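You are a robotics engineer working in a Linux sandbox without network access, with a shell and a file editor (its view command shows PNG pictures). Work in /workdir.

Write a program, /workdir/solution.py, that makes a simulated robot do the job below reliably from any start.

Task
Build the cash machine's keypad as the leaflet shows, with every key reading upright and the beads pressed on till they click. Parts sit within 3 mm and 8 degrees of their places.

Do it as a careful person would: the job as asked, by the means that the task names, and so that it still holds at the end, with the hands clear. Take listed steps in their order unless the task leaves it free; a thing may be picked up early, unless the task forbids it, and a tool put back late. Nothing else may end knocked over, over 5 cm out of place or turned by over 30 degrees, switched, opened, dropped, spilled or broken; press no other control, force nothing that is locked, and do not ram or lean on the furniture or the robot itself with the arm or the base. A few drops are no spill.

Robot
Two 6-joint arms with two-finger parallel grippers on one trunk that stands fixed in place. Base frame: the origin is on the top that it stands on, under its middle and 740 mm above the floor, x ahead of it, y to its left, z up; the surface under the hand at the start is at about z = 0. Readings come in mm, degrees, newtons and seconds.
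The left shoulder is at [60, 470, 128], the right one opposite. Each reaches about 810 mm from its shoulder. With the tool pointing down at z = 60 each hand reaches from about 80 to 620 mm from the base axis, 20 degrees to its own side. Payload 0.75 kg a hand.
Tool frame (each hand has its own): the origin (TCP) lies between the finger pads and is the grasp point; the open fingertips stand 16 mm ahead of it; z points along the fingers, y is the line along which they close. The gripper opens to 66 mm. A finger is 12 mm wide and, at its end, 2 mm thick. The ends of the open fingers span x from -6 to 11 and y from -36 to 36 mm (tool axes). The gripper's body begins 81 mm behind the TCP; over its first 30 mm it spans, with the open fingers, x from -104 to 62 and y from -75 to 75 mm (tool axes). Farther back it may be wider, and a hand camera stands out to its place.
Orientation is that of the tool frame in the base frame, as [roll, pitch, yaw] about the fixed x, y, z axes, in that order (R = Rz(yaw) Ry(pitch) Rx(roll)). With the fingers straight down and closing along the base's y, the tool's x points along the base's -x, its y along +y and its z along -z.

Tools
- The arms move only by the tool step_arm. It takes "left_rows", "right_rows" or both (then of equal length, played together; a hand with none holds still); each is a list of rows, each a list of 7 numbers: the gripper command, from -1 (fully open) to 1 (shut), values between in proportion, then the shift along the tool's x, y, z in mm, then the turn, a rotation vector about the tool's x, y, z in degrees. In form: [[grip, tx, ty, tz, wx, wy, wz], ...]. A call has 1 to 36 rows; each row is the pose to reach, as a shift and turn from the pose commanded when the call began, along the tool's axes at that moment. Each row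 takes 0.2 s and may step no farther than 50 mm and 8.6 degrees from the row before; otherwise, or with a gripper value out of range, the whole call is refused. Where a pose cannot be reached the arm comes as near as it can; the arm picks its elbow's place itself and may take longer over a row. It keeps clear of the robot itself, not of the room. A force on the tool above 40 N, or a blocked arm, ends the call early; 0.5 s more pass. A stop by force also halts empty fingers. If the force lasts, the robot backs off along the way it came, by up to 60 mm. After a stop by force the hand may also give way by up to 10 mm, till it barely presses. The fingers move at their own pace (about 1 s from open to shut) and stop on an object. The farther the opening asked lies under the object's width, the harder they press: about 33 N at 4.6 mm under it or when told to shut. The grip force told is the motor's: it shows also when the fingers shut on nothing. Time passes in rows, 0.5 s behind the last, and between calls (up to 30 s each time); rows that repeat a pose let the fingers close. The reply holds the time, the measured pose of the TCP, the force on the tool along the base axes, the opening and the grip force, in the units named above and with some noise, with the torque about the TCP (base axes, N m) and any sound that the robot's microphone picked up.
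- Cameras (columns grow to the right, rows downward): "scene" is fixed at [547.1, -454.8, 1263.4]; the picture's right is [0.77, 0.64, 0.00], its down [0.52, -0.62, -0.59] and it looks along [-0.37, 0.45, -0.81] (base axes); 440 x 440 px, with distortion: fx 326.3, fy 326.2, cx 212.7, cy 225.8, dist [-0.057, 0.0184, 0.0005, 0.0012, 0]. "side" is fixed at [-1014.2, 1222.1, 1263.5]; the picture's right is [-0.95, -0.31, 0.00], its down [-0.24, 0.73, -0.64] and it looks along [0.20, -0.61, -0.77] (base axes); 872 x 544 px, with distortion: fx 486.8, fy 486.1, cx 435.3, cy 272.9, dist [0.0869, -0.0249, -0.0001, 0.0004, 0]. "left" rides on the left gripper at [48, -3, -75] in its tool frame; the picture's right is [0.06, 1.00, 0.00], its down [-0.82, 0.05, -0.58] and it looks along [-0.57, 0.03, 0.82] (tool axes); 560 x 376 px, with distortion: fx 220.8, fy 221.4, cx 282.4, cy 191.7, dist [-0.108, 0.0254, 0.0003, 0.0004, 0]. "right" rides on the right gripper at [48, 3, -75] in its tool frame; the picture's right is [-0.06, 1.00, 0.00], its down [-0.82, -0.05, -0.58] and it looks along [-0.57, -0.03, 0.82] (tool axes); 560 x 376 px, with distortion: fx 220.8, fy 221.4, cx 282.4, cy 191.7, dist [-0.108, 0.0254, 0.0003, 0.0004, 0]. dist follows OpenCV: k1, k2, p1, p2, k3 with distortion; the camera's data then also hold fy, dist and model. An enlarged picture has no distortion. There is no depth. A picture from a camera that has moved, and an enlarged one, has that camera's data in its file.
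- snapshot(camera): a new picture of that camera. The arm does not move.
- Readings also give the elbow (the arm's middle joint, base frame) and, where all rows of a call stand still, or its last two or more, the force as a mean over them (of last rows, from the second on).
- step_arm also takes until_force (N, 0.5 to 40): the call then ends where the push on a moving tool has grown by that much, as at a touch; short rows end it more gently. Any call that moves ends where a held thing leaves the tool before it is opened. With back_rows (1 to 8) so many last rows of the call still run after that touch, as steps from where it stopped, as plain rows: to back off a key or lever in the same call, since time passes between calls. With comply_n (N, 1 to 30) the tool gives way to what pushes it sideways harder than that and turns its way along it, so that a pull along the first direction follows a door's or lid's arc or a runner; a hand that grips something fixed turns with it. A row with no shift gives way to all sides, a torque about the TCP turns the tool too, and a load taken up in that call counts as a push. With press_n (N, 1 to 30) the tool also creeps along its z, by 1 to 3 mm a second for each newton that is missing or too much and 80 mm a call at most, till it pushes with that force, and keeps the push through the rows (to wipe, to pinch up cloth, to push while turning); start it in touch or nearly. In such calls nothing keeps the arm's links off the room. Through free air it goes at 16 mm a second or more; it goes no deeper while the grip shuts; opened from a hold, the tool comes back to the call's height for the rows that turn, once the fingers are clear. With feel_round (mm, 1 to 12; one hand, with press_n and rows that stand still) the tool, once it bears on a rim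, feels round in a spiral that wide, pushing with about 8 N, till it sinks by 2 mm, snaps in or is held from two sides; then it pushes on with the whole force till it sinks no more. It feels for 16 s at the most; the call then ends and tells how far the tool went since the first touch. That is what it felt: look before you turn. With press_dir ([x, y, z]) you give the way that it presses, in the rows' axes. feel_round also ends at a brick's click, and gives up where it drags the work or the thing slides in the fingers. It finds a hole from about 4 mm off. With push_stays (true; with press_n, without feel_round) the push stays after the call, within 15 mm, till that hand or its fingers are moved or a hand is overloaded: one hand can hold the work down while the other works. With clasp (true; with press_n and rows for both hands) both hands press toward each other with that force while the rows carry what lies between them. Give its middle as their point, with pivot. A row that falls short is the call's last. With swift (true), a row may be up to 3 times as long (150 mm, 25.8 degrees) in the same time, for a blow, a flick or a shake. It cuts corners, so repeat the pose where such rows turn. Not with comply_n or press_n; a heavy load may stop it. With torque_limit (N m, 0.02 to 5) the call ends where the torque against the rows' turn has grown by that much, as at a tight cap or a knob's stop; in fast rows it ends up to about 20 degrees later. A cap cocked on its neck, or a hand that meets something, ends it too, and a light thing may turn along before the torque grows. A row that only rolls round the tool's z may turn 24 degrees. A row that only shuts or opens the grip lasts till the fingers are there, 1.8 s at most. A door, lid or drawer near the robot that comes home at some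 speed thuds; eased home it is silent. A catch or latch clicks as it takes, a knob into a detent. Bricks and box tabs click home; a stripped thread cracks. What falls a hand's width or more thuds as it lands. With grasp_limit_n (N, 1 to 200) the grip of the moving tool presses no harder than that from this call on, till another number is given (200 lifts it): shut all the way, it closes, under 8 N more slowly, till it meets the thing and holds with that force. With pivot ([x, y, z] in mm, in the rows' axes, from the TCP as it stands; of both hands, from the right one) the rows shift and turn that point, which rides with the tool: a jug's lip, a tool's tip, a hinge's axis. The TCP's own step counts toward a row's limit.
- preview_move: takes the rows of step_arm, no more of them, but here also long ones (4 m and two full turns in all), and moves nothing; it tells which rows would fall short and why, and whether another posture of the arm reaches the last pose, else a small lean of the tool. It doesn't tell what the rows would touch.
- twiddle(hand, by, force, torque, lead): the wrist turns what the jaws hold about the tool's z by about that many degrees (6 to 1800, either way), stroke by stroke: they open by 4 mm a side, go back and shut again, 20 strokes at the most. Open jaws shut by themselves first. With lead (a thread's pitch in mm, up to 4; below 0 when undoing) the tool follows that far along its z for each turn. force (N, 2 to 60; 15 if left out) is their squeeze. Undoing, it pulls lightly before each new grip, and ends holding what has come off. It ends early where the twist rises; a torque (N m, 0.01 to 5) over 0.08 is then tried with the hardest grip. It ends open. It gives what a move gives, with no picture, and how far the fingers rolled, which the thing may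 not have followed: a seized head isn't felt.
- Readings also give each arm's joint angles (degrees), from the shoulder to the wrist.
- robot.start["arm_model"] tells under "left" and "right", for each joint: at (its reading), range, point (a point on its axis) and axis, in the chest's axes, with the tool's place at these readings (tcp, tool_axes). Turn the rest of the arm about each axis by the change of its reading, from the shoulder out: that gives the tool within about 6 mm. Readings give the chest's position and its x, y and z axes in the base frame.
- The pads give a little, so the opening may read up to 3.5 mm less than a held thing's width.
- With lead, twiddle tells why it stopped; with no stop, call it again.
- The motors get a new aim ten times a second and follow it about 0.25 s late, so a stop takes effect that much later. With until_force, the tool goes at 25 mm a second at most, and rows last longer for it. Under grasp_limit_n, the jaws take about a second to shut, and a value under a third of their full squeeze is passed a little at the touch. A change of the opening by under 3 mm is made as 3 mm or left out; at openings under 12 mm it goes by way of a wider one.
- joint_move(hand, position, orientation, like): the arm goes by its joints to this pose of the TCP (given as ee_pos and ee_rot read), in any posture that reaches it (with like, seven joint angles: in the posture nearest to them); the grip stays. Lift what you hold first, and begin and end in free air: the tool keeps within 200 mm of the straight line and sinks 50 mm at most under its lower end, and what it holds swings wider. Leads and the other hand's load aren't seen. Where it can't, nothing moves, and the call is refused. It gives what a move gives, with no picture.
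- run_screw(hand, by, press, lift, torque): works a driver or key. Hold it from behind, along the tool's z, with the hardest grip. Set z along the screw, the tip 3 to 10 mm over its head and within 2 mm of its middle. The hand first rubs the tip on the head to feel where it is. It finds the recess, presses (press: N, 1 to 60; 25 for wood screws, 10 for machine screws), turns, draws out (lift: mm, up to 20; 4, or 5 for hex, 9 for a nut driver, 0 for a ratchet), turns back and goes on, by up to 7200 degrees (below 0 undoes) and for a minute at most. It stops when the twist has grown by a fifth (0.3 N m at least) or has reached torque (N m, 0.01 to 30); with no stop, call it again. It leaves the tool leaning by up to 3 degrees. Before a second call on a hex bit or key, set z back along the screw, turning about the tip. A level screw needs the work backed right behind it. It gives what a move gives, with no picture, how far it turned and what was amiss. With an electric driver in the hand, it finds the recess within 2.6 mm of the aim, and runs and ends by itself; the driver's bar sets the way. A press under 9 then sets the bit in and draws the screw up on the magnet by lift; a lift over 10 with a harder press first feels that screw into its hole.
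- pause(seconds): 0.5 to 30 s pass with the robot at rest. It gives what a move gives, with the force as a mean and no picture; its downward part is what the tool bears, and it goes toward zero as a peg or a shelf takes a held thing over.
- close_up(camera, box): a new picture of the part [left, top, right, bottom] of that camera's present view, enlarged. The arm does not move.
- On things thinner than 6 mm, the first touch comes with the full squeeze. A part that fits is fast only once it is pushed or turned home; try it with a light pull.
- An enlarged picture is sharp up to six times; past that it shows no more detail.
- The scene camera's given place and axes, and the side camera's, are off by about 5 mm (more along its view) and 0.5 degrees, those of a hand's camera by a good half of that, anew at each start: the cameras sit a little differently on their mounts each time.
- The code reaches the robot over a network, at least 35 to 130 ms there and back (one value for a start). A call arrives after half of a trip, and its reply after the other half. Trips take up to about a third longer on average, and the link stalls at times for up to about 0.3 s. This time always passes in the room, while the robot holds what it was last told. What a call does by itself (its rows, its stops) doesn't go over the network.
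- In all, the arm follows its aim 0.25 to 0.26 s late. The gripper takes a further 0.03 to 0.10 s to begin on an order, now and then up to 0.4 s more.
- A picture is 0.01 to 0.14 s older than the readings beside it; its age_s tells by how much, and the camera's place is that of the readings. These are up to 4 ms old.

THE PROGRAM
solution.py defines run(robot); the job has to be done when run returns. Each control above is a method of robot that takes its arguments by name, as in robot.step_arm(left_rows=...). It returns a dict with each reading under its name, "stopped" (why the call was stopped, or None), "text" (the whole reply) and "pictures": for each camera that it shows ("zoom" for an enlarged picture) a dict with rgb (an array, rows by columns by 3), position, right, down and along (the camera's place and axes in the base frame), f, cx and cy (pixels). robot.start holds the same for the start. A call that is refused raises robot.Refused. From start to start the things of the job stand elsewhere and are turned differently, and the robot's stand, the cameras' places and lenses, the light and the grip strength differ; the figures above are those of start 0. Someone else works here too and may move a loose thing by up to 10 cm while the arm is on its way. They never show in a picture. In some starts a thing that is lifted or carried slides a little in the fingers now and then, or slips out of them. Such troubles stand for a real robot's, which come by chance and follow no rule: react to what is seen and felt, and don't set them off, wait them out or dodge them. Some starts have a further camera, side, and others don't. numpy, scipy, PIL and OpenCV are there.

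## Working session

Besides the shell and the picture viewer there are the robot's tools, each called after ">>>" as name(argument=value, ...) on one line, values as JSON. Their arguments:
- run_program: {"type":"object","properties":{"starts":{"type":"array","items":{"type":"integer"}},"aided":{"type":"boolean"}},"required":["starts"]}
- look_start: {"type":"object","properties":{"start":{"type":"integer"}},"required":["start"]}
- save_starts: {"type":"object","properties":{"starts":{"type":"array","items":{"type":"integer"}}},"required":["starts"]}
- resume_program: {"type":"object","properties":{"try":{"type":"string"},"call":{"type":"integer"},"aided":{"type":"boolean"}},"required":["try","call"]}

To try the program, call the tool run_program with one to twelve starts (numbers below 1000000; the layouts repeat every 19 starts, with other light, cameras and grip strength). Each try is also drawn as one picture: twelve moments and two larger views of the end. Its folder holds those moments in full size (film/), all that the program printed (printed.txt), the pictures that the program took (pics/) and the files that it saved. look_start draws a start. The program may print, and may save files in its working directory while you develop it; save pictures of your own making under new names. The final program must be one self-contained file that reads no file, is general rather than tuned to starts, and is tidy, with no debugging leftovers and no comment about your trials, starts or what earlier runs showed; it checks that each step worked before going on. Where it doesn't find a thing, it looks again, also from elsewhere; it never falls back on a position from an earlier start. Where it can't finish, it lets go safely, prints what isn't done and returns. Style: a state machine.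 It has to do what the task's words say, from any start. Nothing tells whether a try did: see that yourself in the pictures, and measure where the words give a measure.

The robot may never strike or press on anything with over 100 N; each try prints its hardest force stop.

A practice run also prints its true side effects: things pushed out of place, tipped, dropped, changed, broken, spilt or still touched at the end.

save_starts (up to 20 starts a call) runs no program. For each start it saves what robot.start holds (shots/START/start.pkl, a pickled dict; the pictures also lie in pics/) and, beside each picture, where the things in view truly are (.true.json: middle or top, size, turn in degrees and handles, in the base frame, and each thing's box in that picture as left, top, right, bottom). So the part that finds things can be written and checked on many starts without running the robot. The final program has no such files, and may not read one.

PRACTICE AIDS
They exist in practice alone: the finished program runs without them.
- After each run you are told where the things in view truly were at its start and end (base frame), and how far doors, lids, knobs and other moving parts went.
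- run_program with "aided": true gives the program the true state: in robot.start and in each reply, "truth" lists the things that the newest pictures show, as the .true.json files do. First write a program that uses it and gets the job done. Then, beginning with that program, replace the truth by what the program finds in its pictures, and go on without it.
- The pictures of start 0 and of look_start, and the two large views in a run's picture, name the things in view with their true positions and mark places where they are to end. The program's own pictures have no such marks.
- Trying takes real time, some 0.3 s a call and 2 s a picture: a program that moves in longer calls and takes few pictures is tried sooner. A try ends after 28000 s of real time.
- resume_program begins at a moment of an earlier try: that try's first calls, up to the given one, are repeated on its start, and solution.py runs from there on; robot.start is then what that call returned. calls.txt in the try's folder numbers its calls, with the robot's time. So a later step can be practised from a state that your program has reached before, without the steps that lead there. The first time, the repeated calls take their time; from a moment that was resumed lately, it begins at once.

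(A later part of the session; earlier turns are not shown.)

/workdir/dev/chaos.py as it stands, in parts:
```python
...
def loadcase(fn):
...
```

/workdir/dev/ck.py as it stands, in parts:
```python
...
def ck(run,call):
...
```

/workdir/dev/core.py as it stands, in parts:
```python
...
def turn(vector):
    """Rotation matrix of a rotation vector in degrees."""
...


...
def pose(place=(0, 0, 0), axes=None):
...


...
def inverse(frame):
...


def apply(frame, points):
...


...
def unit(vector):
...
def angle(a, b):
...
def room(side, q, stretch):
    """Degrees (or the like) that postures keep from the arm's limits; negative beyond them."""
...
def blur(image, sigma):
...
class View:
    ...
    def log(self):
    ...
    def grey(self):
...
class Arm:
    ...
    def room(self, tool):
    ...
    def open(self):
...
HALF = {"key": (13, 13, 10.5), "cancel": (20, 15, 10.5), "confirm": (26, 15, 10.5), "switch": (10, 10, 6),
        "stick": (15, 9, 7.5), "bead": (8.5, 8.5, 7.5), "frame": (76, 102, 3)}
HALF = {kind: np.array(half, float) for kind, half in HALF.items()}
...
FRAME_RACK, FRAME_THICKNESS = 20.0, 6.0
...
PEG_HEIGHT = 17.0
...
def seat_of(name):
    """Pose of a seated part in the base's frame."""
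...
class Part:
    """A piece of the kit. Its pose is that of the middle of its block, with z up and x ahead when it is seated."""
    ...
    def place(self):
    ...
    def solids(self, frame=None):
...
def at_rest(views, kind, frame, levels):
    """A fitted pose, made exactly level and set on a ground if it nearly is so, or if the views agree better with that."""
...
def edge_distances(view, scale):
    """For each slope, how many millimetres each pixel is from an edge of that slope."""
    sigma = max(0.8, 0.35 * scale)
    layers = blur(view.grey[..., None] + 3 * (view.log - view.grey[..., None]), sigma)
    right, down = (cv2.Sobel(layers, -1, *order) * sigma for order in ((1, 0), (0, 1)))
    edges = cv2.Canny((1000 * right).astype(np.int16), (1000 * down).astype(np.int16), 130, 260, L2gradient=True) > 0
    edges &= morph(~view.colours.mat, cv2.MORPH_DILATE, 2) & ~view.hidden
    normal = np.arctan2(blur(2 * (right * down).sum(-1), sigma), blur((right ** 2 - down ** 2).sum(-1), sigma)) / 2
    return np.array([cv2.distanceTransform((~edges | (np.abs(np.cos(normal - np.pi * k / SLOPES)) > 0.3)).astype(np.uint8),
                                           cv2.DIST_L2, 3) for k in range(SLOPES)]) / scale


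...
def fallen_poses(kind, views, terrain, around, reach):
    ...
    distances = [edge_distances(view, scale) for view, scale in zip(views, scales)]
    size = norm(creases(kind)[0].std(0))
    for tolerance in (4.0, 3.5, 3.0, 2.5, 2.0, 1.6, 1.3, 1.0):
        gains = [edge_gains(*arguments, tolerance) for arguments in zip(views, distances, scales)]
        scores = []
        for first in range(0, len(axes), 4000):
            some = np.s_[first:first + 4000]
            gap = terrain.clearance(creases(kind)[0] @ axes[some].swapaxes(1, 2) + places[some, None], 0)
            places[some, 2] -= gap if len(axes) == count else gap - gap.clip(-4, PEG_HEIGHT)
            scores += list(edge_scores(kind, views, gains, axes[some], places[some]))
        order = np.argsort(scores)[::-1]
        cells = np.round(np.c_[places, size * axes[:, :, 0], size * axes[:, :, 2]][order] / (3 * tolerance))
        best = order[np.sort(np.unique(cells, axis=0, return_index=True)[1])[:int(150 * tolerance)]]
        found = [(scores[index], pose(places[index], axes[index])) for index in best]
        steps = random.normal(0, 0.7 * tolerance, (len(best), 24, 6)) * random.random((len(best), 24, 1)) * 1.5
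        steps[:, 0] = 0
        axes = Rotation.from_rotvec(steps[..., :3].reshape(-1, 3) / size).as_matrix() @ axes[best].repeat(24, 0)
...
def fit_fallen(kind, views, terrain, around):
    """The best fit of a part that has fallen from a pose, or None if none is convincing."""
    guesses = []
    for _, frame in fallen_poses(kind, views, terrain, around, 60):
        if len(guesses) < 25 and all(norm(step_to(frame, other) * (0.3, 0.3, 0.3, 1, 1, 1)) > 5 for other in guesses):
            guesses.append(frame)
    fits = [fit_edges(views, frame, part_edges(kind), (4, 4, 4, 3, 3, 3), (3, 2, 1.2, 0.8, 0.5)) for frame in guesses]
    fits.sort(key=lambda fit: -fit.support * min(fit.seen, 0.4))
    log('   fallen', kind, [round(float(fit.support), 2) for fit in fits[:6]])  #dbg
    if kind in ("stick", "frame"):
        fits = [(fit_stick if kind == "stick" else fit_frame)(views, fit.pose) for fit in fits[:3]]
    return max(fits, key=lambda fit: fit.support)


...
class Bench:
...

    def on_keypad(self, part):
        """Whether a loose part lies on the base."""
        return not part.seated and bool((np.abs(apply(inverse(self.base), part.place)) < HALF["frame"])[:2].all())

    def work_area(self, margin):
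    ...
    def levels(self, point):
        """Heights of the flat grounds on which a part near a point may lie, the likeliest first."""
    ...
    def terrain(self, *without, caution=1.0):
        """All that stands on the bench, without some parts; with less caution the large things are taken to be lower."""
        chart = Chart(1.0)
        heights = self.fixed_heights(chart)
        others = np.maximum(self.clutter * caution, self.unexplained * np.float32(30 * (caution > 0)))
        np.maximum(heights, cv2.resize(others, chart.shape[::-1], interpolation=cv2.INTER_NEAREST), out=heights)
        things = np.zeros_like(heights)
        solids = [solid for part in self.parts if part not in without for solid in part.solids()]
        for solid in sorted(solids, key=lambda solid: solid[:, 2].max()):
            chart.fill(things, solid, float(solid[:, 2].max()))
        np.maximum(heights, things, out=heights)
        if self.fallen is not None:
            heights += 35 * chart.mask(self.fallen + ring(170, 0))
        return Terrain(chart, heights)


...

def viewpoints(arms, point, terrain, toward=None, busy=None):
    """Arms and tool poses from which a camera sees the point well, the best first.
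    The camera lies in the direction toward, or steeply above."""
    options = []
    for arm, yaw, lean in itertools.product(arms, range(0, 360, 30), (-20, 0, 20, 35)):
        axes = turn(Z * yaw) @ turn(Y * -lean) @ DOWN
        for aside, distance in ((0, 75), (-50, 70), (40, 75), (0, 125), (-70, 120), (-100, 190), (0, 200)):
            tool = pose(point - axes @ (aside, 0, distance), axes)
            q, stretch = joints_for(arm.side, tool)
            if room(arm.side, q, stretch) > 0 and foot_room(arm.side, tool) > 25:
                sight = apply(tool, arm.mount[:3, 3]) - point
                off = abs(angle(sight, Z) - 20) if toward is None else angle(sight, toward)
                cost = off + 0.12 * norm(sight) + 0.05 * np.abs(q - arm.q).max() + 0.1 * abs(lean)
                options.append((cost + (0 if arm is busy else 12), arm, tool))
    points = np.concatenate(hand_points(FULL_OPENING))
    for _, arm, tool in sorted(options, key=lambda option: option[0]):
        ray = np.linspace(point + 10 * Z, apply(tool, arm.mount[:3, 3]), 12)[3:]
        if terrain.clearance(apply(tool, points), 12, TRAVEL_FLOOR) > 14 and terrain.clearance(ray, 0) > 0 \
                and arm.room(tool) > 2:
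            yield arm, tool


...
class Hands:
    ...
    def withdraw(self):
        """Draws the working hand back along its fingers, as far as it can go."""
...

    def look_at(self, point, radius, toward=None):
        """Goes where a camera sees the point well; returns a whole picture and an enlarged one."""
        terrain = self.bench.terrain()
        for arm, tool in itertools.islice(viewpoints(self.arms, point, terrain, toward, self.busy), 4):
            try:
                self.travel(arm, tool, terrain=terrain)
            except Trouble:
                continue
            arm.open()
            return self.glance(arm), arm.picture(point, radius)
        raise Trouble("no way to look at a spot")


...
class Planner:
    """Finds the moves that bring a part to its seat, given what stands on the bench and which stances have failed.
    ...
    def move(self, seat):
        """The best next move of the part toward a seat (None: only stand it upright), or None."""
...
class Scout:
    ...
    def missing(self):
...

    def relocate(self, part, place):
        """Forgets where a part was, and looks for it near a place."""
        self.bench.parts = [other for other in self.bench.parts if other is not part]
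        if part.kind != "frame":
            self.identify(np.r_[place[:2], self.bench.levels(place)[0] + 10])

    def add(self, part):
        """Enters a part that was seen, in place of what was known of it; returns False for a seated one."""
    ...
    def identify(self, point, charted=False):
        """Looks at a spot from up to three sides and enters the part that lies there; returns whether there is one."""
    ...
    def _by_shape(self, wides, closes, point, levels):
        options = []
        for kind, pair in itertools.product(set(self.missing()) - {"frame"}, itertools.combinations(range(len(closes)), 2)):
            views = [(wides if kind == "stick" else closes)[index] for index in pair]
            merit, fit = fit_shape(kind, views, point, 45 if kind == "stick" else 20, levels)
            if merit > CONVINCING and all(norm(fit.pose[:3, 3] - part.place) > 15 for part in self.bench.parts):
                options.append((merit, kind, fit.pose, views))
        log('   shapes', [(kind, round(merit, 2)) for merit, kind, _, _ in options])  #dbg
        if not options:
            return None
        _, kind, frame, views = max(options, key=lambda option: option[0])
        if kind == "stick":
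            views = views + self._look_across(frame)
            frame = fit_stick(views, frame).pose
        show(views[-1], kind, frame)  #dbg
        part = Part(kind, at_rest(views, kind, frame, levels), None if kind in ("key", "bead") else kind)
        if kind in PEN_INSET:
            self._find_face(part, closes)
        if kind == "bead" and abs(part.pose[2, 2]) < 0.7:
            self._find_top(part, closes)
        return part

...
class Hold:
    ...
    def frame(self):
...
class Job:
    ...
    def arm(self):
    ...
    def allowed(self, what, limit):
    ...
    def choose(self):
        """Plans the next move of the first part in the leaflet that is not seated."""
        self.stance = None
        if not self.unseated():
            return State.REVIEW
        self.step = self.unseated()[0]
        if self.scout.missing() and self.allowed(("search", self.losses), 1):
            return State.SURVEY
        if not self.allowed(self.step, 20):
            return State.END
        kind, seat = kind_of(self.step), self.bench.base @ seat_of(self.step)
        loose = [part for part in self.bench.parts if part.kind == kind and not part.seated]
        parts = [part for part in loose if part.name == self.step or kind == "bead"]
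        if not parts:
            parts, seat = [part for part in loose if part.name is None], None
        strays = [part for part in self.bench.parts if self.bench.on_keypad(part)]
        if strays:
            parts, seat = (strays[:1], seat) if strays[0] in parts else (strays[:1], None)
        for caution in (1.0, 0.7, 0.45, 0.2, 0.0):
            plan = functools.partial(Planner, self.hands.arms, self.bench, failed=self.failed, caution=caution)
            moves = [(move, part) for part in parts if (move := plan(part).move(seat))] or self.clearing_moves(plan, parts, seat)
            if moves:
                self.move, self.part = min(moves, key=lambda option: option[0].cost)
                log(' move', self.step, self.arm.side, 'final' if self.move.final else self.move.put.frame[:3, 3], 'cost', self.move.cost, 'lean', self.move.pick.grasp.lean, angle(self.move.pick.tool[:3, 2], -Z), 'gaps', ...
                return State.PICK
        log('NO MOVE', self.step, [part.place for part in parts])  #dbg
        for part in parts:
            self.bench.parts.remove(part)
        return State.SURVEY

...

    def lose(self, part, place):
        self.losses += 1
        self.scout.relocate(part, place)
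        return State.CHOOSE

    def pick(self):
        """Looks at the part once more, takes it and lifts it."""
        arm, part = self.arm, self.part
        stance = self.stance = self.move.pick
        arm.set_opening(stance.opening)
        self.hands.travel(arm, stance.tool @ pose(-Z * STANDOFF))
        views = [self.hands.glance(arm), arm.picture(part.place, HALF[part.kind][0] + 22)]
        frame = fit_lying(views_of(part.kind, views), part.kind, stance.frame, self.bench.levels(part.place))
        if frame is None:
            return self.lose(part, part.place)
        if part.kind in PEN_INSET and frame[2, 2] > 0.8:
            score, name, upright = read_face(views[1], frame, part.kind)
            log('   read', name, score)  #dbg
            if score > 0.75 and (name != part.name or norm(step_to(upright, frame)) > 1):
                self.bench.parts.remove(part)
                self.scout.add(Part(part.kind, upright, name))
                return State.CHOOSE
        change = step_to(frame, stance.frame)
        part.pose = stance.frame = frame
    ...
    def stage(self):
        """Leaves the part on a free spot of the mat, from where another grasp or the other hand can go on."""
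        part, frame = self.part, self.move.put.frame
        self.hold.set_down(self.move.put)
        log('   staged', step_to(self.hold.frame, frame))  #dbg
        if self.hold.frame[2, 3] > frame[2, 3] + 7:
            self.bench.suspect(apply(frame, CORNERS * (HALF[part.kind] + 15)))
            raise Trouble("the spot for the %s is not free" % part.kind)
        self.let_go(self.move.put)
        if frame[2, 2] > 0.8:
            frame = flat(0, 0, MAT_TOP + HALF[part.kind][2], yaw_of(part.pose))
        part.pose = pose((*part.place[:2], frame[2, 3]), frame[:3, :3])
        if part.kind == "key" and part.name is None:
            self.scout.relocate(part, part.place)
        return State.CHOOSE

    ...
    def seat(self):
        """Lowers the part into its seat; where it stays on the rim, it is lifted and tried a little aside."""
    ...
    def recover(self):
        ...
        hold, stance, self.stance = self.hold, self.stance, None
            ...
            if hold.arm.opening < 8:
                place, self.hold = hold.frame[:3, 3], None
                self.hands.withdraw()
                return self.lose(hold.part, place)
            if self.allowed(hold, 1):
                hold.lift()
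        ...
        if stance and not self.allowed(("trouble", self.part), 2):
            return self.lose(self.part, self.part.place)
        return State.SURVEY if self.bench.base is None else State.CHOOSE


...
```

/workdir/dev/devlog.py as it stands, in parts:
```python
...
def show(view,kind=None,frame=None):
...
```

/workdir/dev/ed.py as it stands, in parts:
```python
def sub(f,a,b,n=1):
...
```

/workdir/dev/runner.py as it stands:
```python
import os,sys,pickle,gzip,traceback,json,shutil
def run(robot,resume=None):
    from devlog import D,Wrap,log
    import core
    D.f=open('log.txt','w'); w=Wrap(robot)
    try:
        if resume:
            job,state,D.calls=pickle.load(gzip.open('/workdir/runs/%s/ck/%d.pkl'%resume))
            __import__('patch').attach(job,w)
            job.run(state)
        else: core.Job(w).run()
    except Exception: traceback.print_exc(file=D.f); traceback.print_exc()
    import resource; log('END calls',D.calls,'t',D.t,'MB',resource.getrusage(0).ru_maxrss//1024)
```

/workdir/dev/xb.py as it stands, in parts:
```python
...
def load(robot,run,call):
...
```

```bash
cd /workdir; cat > /tmp/e7.py <<'EOF'
from ed import sub
sub('g_search.py','''    sigma = max(0.8, 0.35 * scale)
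    layers = blur(view.grey[..., None] + 3 * (view.log''','''    sigma = max(0.8, 0.5 * scale)
    layers = blur(view.grey[..., None] + 2 * (view.log''')
sub('g_search.py','''    edges = cv2.Canny((1000 * right).astype(np.int16), (1000 * down).astype(np.int16), 130, 260, L2gradient=True) > 0
''','''    weak = max(130, 4000 * np.percentile(np.hypot(right, down).max(-1)[~view.hidden], 30))
    edges = cv2.Canny((1000 * right).astype(np.int16), (1000 * down).astype(np.int16), weak, 2 * weak, L2gradient=True) > 0
''')
sub('g_search.py','gap.clip(-4, PEG_HEIGHT)','gap.clip(-FRAME_THICKNESS, PEG_HEIGHT)')
sub('g_search.py','''    """The best fit of a part that has fallen from a pose, or None if none is convincing."""''','''    """The best fit of a part that has fallen from a pose."""''')
sub('h_bench.py','''            heights += 35 * chart.mask''','''            heights += 35 * caution * chart.mask''')
sub('h_bench.py','''    def on_keypad(self, part):
        """Whether a loose part lies on the base."""
        return not part.seated and bool((np.abs(apply(inverse(self.base), part.place)) < HALF["frame"])[:2].all())
''','''    def on_keypad(self, place, margin=0.0):
        return bool((np.abs(apply(inverse(self.base), place)) < HALF["frame"] + margin)[:2].all())
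''')
sub('m_job.py','if self.bench.on_keypad(part)]','if not part.seated and self.bench.on_keypad(part.place)]')
sub('i_plan.py','''def viewpoints(arms, point, terrain, toward=None, busy=None):''','''def viewpoints(arms, point, terrain, toward, busy, nearest):''')
sub('i_plan.py','''            if room(arm.side, q, stretch) > 0 and foot_room''','''            if distance >= nearest and room(arm.side, q, stretch) > 0 and foot_room''')
sub('j_hands.py','''    def look_at(self, point, radius, toward=None):''','''    def look_at(self, point, radius, toward=None, nearest=0):''')
sub('j_hands.py','''toward, self.busy), 4)''','''toward, self.busy, nearest), 4)''')
sub('l_scout.py','''    def relocate(self, part, place):
        """Forgets where a part was, and looks for it near a place."""
        self.bench.parts = [other for other in self.bench.parts if other is not part]
        if part.kind != "frame":
            self.identify(np.r_[place[:2], self.bench.levels(place)[0] + 10])
''','''    def relocate(self, part, fell=False):
        """Forgets a part and looks for it where it was last. On the keypad its colour is no help, so its edges are traced."""
        self.bench.parts = [other for other in self.bench.parts if other is not part]
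        middle = np.concatenate(part.solids()).mean(0)
        point = np.r_[middle[:2], self.bench.levels(middle)[0] + 10]
        self.bench.fallen = point if fell else None
        if part.kind != "frame":
            self.identify(point)
        if part.kind == "frame" or part.kind != "bead" and self.bench.on_keypad(point, 70 * fell):
            for spin in (0, 60, 30):
                if part.kind in self.missing():
                    self._trace(part, point, spin)

    def _trace(self, lost, point, spin):
        views, wide = [], lost.kind == "frame"
        for bearing in range(spin, 360, 120):
            with contextlib.suppress(Trouble):
                toward = unit(turn(Z * bearing) @ X + (3 if wide else 1.2) * Z)
                views.append(self.hands.look_at(point, 70, toward, 120 * wide)[0 if wide else 1])
        if len(views) > 1:
            fit = fit_fallen(lost.kind, views, self.bench.terrain(caution=0), lost.pose)
            log('   traced', fit.support, fit.seen, fit.pose[:3, 3])  #dbg
            show(views[-1], lost.kind, fit.pose)  #dbg
            if fit.support > (0.52 if lost.kind == "stick" else 0.62) and fit.seen > 0.5:
                self.add(self._part_at(lost.kind, fit.pose, views, views))
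''')
sub('l_scout.py','''        part = Part(kind, at_rest(views, kind, frame, levels), None if kind in ("key", "bead") else kind)
''','''        return self._part_at(kind, frame, views, closes)

    def _part_at(self, kind, frame, views, closes):
        """The part whose outline has been fitted to some views, the right way up."""
        part = Part(kind, at_rest(views, kind, frame, self.bench.levels(frame[:3, 3])), None if kind in ("key", "bead") else kind)
''')
sub('m_job.py','''    def lose(self, part, place):
        self.losses += 1
        self.scout.relocate(part, place)
''','''    def lose(self, part, fell=False):
        self.losses += 1
        self.scout.relocate(part, fell)
''')
sub('m_job.py','''            if frame is None:
                return self.lose(part, seat[:3, 3])
''','''            if frame is None:
                return self.lose(part, True)
''')
sub('m_job.py','''                if frame is None:
                    return self.lose(part, part.place)
''','''                if frame is None:
                    return self.lose(part, True)
''')
sub('m_job.py','self.lose(part, part.place)','self.lose(part)')
sub('m_job.py','self.lose(self.part, self.part.place)','self.lose(self.part)')
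sub('m_job.py','self.scout.relocate(part, part.place)','self.scout.relocate(part)')
sub('m_job.py','''                place, self.hold = hold.frame[:3, 3], None
                self.hands.withdraw()
                return self.lose(hold.part, place)
''','''                hold.part.pose, self.hold = hold.frame, None
                self.hands.withdraw()
                return self.lose(hold.part, True)
''')
sub('m_job.py','''        if not self.allowed(self.step, 20):
''','''        self.bench.fallen = None
        if not self.allowed(self.step, 20):
''')
EOF
cd dev; PYTHONPATH=. python3 /tmp/e7.py; cd ..; sh dev/build.sh; grep -n "viewpoints(\|\.lose(\|relocate(" dev/core.py; cd dev; cat > q25.py <<'EOF'
from ck import *
import chaos,glob,time,core
GT=pickle.load(open('/tmp/gt_stick.pkl','rb')); f15='/workdir/runs/023_start15/drops/0.pkl'; GT[f15]=GT[f15+'x']
for fn in sorted(glob.glob('/workdir/runs/023_start*/drops/*.pkl')):
    if 'start0/' in fn: continue
    b,k,f,W,C,t=chaos.loadcase(fn); run=fn.split('/')[3]
    job,st=ck(run,sorted(int(x.split('/')[-1][:-4]) for x in glob.glob('/workdir/runs/%s/ck/*'%run))[-2])
    p=Part(k,GT[fn],k); b.parts.append(p); m=None
    for c in (1,.45,0):
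        m=m or Planner(job.hands.arms,b,p,caution=c).move(b.base@seat_of(k))
    print(fn[18:],k,'tilt %.0f z %.0f'%(angle(p.pose[:3,2],Z),p.place[2]),m and (m.final,round(m.cost),m.pick.grasp.lean,m.pick.gap),flush=True)
EOF
python3 q25.py
```

```text
1741:def viewpoints(arms, point, terrain, toward, busy, nearest):
1847:        for arm, tool in itertools.islice(viewpoints(self.arms, point, terrain, toward, self.busy, nearest), 4):
2122:    def relocate(self, part, fell=False):
2460:        self.scout.relocate(part, fell)
2472:            return self.lose(part)
2534:            self.scout.relocate(part)
2643:                return self.lose(part, True)
2679:                    return self.lose(part, True)
2693:                return self.lose(hold.part, True)
2704:            return self.lose(self.part)
start15/drops/0.pkl stick tilt 89 z 26 (False, 65, -62.0, 5)
start15/drops/1.pkl frame tilt 12 z 38 (True, 10, 0.0, 7)
start18/drops/0.pkl stick tilt 0 z 39 (True, 2, 0.0, 7)
start18/drops/1.pkl frame tilt 20 z 42 (True, 7, 0.0, 7)
start31/drops/0.pkl stick tilt 19 z 39 (False, 48, 0.0, 7)
start31/drops/1.pkl frame tilt 13 z 41 (True, 4, 0.0, 7)
start36/drops/0.pkl stick tilt 13 z 20 (True, 36, -10.0, 3)
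start36/drops/1.pkl frame tilt 6 z 45 (True, 2, 0.0, 7)
start45/drops/0.pkl stick tilt 0 z 39 (True, 2, 0.0, 7)
start45/drops/1.pkl frame tilt 2 z 52 (True, 1, 0.0, 7)
start49/drops/0.pkl stick tilt 15 z 38 (True, 6, 0.0, 7)
start49/drops/1.pkl frame tilt 12 z 48 (True, 4, 0.0, 7)
start85/drops/0.pkl stick tilt 1 z 39 (True, 2, 0.0, 7)
start85/drops/1.pkl frame tilt 9 z 37 (True, 6, 0.0, 7)
```

```bash
cd /workdir; ls; ls src dev; wc -l src/*.py; cat dev/stub.py; cat dev/final.sh; cat dev/build.sh
```

```text
dev
pics
runs
shots
solution.py
src
start0
v
dev:
__pycache__
build.sh
chaos.py
ck.py
core.py
cv.py
dbg.py
devlog.py
ed.py
exp1.py
exp2.py
exp3.py
fc.py
final.sh
lg.sh
lint.py
lk.py
mont.py
patch.py
pl.py
pp.py
q1.py
q10.py
q11.py
q12.py
q13.py
q14.py
q15.py
q16.py
q17.py
q18.py
q19.py
q2.py
q20.py
q21.py
q22.py
q23.py
q24.py
q25.py
q3.py
q4.py
q5.py
q6.py
q7.py
q8.py
q9.py
runner.py
stub.py
sv.py
t1.py
t2.py
t3.py
t4.py
t5.py
t6.py
t7.py
t8.py
t9.py
vis.py
x1.py
x2.py
x3.py
xb.py
xl.py

src:
a_geom.py
b_kin.py
c_view.py
d_arm.py
e_edges.py
f_parts.py
g_find.py
g_search.py
h_bench.py
i_plan.py
j_hands.py
k_grasp.py
l_scout.py
m_job.py
    85 src/a_geom.py
    62 src/b_kin.py
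   215 src/c_view.py
   297 src/d_arm.py
   151 src/e_edges.py
    96 src/f_parts.py
   334 src/g_find.py
   113 src/g_search.py
   330 src/h_bench.py
    71 src/i_plan.py
    93 src/j_hands.py
   219 src/k_grasp.py
   180 src/l_scout.py
   453 src/m_job.py
  2699 total
import sys
sys.path.insert(0,'/workdir/dev')
from runner import run
#!/bin/sh
# builds the self-contained solution.py
cd /workdir && sh dev/build.sh && grep -v '#dbg$' dev/core.py > solution.py && python3 -c "import ast;ast.parse(open('solution.py').read())" && grep -nE "log\(|show\(|checkpoint|dbg" solution.py | grep -v "np.log\|math.log"; wc solution.py
#!/bin/sh
cd /workdir && python3 - <<'P'
import glob,re
t='\n'.join(open(f).read() for f in sorted(glob.glob('src/*.py')))
t=re.sub(r'\n{4,}','\n\n\n',t).rstrip()+'\n'
open('dev/core.py','w').write(t)
P
```

```bash
cd /workdir; cat dev/chaos.py; echo ------; cat dev/x3.py; echo ------; cat dev/xb.py; echo -----; cat dev/runner.py; echo ----; cat dev/devlog.py; df -h /workdir | tail -1
```

```text
"""development only: lets go of parts in mid-carry, to practise finding them again"""
import core,os,pickle,gzip,re,copy,cv2
from core import *
from devlog import D,log
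RNG=np.random.default_rng(abs(hash(os.getcwd()))%10**6)
def install(job,decide):
    plain=core.Hands.travel
    def travel(self,arm,goal,load=np.zeros((0,3)),terrain=None):
        if not(len(load) and job.hold and decide(job)): return plain(self,arm,goal,load,terrain)
        legs=route(arm,goal,terrain,load,TRAVEL_FLOOR)
        if legs is None: return plain(self,arm,goal,load,terrain)
        k=max(range(len(legs)),key=lambda i:norm(tool_at(arm.side,legs[i][0])[:2,3]-tool_at(arm.side,legs[i][-1])[:2,3]))
        for leg in legs[:k]: arm.follow(leg,24.)
        path=legs[k]; m=60 if job.part.kind=='frame' else 5
        on=[i for i,q in enumerate(path) if (np.abs(apply(inverse(job.bench.base),tool_at(arm.side,q)[:3,3]))[:2]<HALF['frame'][:2]+m).all()]
        cut=max(int(RNG.choice(on or [len(path)//2]))-1,1)
        arm.follow(path[:cut],24.)
        arm.grip=float(1-2*min(job.hold.origin.grasp.width+7,66)/66)
        with contextlib.suppress(Trouble): arm.follow(path[cut:cut+3] or path[-1:],24.)
        arm.send([arm.aim]*3)
        log('CHAOS drop',job.part.kind,job.hold.frame[:3,3]); job.dropped=getattr(job,'dropped',0)+1
        raise Trouble('chaos')
    core.Hands.travel=travel
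def pack(v):
    jpg=cv2.imencode('.jpg',v.rgb.astype(np.uint8)[...,::-1],[cv2.IMWRITE_JPEG_QUALITY,97,cv2.IMWRITE_JPEG_SAMPLING_FACTOR,cv2.IMWRITE_JPEG_SAMPLING_FACTOR_444])[1]
    return jpg,v.focal,v.centre,v.lens,v.camera,cv2.imencode('.png',v.hidden.astype(np.uint8))[1],v.registered
def unpack(t):
    jpg,f,c,lens,cam,hid,reg=t
    v=core.View(dict(rgb=cv2.imdecode(jpg,1)[...,::-1],f=f[0],fy=f[1],cx=c[0]+.5,cy=c[1]+.5,dist=lens),cam); v.hidden=cv2.imdecode(hid,0)>0; v.registered=reg
    return v
def save(bench,kind,frame,wides,closes,truth=None):
    os.makedirs('drops',exist_ok=True); n=len(os.listdir('drops'))
    with gzip.open('drops/%d.pkl'%n,'wb',1) as f: pickle.dump((bench,kind,frame,[pack(v) for v in wides],[pack(v) for v in closes],truth),f)
def loadcase(fn):
    b,k,f,w,c,t=pickle.load(gzip.open(fn)); b.fallen=None
    return b,k,f,[unpack(x) for x in w],[unpack(x) for x in c],t
def record(job,part,frame):
    hands,bench=job.hands,job.bench
    bench.parts=[p for p in bench.parts if p is not part]
    middle=apply(frame,np.concatenate(SOLIDS[part.kind]).mean(0)); bench.fallen=middle
    point=np.r_[middle[:2],bench.levels(middle)[0]+10]; W,C,toward=[],[],None; truth=[]
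    for k in range(4):
        try: w,c=hands.look_at(point,70,toward)
        except Trouble: break
        W.append(w);C.append(c); truth=hands.link.call('snapshot',camera='scene').get('truth') if k==3 else truth
        toward=unit(turn(Z*120*len(C))@unit((C[0].eye-point)*(1,1,0))+1.2*Z)
    save(bench,part.kind,frame,W,C,truth)
------
import traceback,core,chaos
from core import *
from devlog import D,Wrap,log
def run(robot):
    D.f=open('log.txt','w'); job=Job(Wrap(robot))
    chaos.install(job,lambda j:j.move.final and j.step in('stick','frame') and j.stance is j.move.put)
    def lose(self,part,place):
        if not hasattr(self,'lastframe'): return plain(self,part,place)
        f=self.lastframe; del self.lastframe
        chaos.record(self,part,f); log('RECORDED',part.kind)
        if part.kind=='frame': return State.END
        self.bench.fallen=None; self.bench.clutter[self.bench.chart.mask(apply(self.bench.base,BASE_SOLID))]=52
        part.seated=True; part.pose=self.bench.base@seat_of('stick'); self.bench.parts.append(part)
        self.bench.clutter[:]=np.where(self.bench.clutter==52,0,self.bench.clutter)
        return State.CHOOSE
    def recover(self):
        if self.hold: self.lastframe=self.hold.frame
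        return rec(self)
    plain,rec=Job.lose,Job.recover; Job.lose=lose; Job.recover=recover
    try: job.run()
    except Exception: traceback.print_exc(file=D.f)
------
import os,sys,pickle,gzip,traceback
from devlog import D,Wrap,log,show
from core import *
def load(robot,run,call):
    D.f=open('log.txt','w'); w=Wrap(robot)
    job,state,D.calls=pickle.load(gzip.open('/workdir/runs/%s/ck/%d.pkl'%(run,call)))
    __import__('patch').attach(job,w)
    return job,state,w
def beads(w):
    r=w.snapshot(camera='scene')
    log('truth',[(t.get('name'),t.get('middle') or t.get('top'),t.get('turn')) for t in (r.get('truth') or []) if 'bead' in str(t)][:3])
-----
import os,sys,pickle,gzip,traceback,json,shutil
def run(robot,resume=None):
    from devlog import D,Wrap,log
    import core
    D.f=open('log.txt','w'); w=Wrap(robot)
    try:
        if resume:
            job,state,D.calls=pickle.load(gzip.open('/workdir/runs/%s/ck/%d.pkl'%resume))
            __import__('patch').attach(job,w)
            job.run(state)
        else: core.Job(w).run()
    except Exception: traceback.print_exc(file=D.f); traceback.print_exc()
    import resource; log('END calls',D.calls,'t',D.t,'MB',resource.getrusage(0).ru_maxrss//1024)
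----
import numpy as np,cv2,pickle,os,time,gzip
class D: on=False; f=None; calls=0; t=0; pic=0; n=0
def fmt(a):
    if isinstance(a,np.ndarray): return '['+' '.join('%.1f'%v for v in a.ravel())+']'
    return '%.2f'%a if isinstance(a,(float,np.floating)) else str(a)
def log(*a):
    if D.f: print(*map(fmt,a),file=D.f,flush=True)
def show(view,kind=None,frame=None):
    if not D.f: return
    D.n+=1; os.makedirs('dbg',exist_ok=True)
    jpg=cv2.imencode('.jpg',view.rgb.astype(np.uint8)[...,::-1],[cv2.IMWRITE_JPEG_QUALITY,96,cv2.IMWRITE_JPEG_SAMPLING_FACTOR,cv2.IMWRITE_JPEG_SAMPLING_FACTOR_444])[1]
    pickle.dump((jpg,view.focal,view.centre,view.lens,view.camera,cv2.imencode('.png',view.hidden.astype(np.uint8))[1],kind,frame),open('dbg/%03d.pkl'%D.n,'wb'))
    log('      pic',D.n,'call',D.calls)
def load(run,n):
    import core
    jpg,f,c,lens,cam,hid,kind,frame=pickle.load(open('/workdir/runs/%s/dbg/%03d.pkl'%(run,int(n)),'rb'))
    v=core.View(dict(rgb=cv2.imdecode(jpg,1)[...,::-1],f=f[0],fy=f[1],cx=c[0]+.5,cy=c[1]+.5,dist=lens),cam); v.hidden=cv2.imdecode(hid,0)>0
    return v,kind,frame
def overlay(view,kind,frame,e=None):
    import core
    im=view.rgb.astype(np.uint8).copy()
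    if kind:
        e=e or (core.base_edges if kind=='base' else core.part_edges(kind))(view,frame)
        for u in view.project(core.apply(frame,e.points)):
            if np.abs(u).max()<3000: cv2.circle(im,(int(u[0]*16),int(u[1]*16)),16,(0,60,255),-1,cv2.LINE_AA,4)
    return im
def sheet(ims,cols,width,out='/workdir/v/a.png',names=None):
    ims=[cv2.resize(np.ascontiguousarray(i),(width,width*i.shape[0]//i.shape[1]),interpolation=cv2.INTER_AREA) for i in ims]
    for i,n in zip(ims,names or []): cv2.putText(i,str(n),(3,12),0,0.4,(255,255,0),1,cv2.LINE_AA)
    h=max(i.shape[0] for i in ims); S=np.zeros((h*-(-len(ims)//cols),width*cols,3),np.uint8)
    for k,i in enumerate(ims): S[k//cols*h:k//cols*h+i.shape[0],k%cols*width:(k%cols+1)*width]=i
    cv2.imwrite(out,S[...,::-1])
class Wrap:
    def __init__(s,r): s.r=r; s.start=r.start; s.Refused=r.Refused
    def __getattr__(s,n):
        def f(**k):
            D.calls+=1; r=getattr(s.r,n)(**k); D.t=r.get('time',D.t)
            if r.get('stopped'): log('   STOPPED',r['stopped'])
            snd=[l for l in r['text'].split('\n') if 'sound' in l.lower() or 'heard' in l.lower()]
            if snd: log('   SOUND',snd)
            if n=='step_arm':
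                odd=[l for l in r['text'].split('\n') if not l.startswith(('left','right','time','chest','heard'))]
                if odd: log('   TEXT',odd)
            return r
        return f
    def __getstate__(s): return {'x':1}
    def __setstate__(s,d): pass
def checkpoint(job,state):
    if not D.f: return
    log('==',state.name,job.step,'call',D.calls,'t',round(D.t),'cpu',round(time.process_time()))
    os.makedirs('ck',exist_ok=True)
    with gzip.open('ck/%d.pkl'%D.calls,'wb',1) as f: pickle.dump((job,state,D.calls),f)
/dev/vda        252G  9.2G   72G  12% /
```

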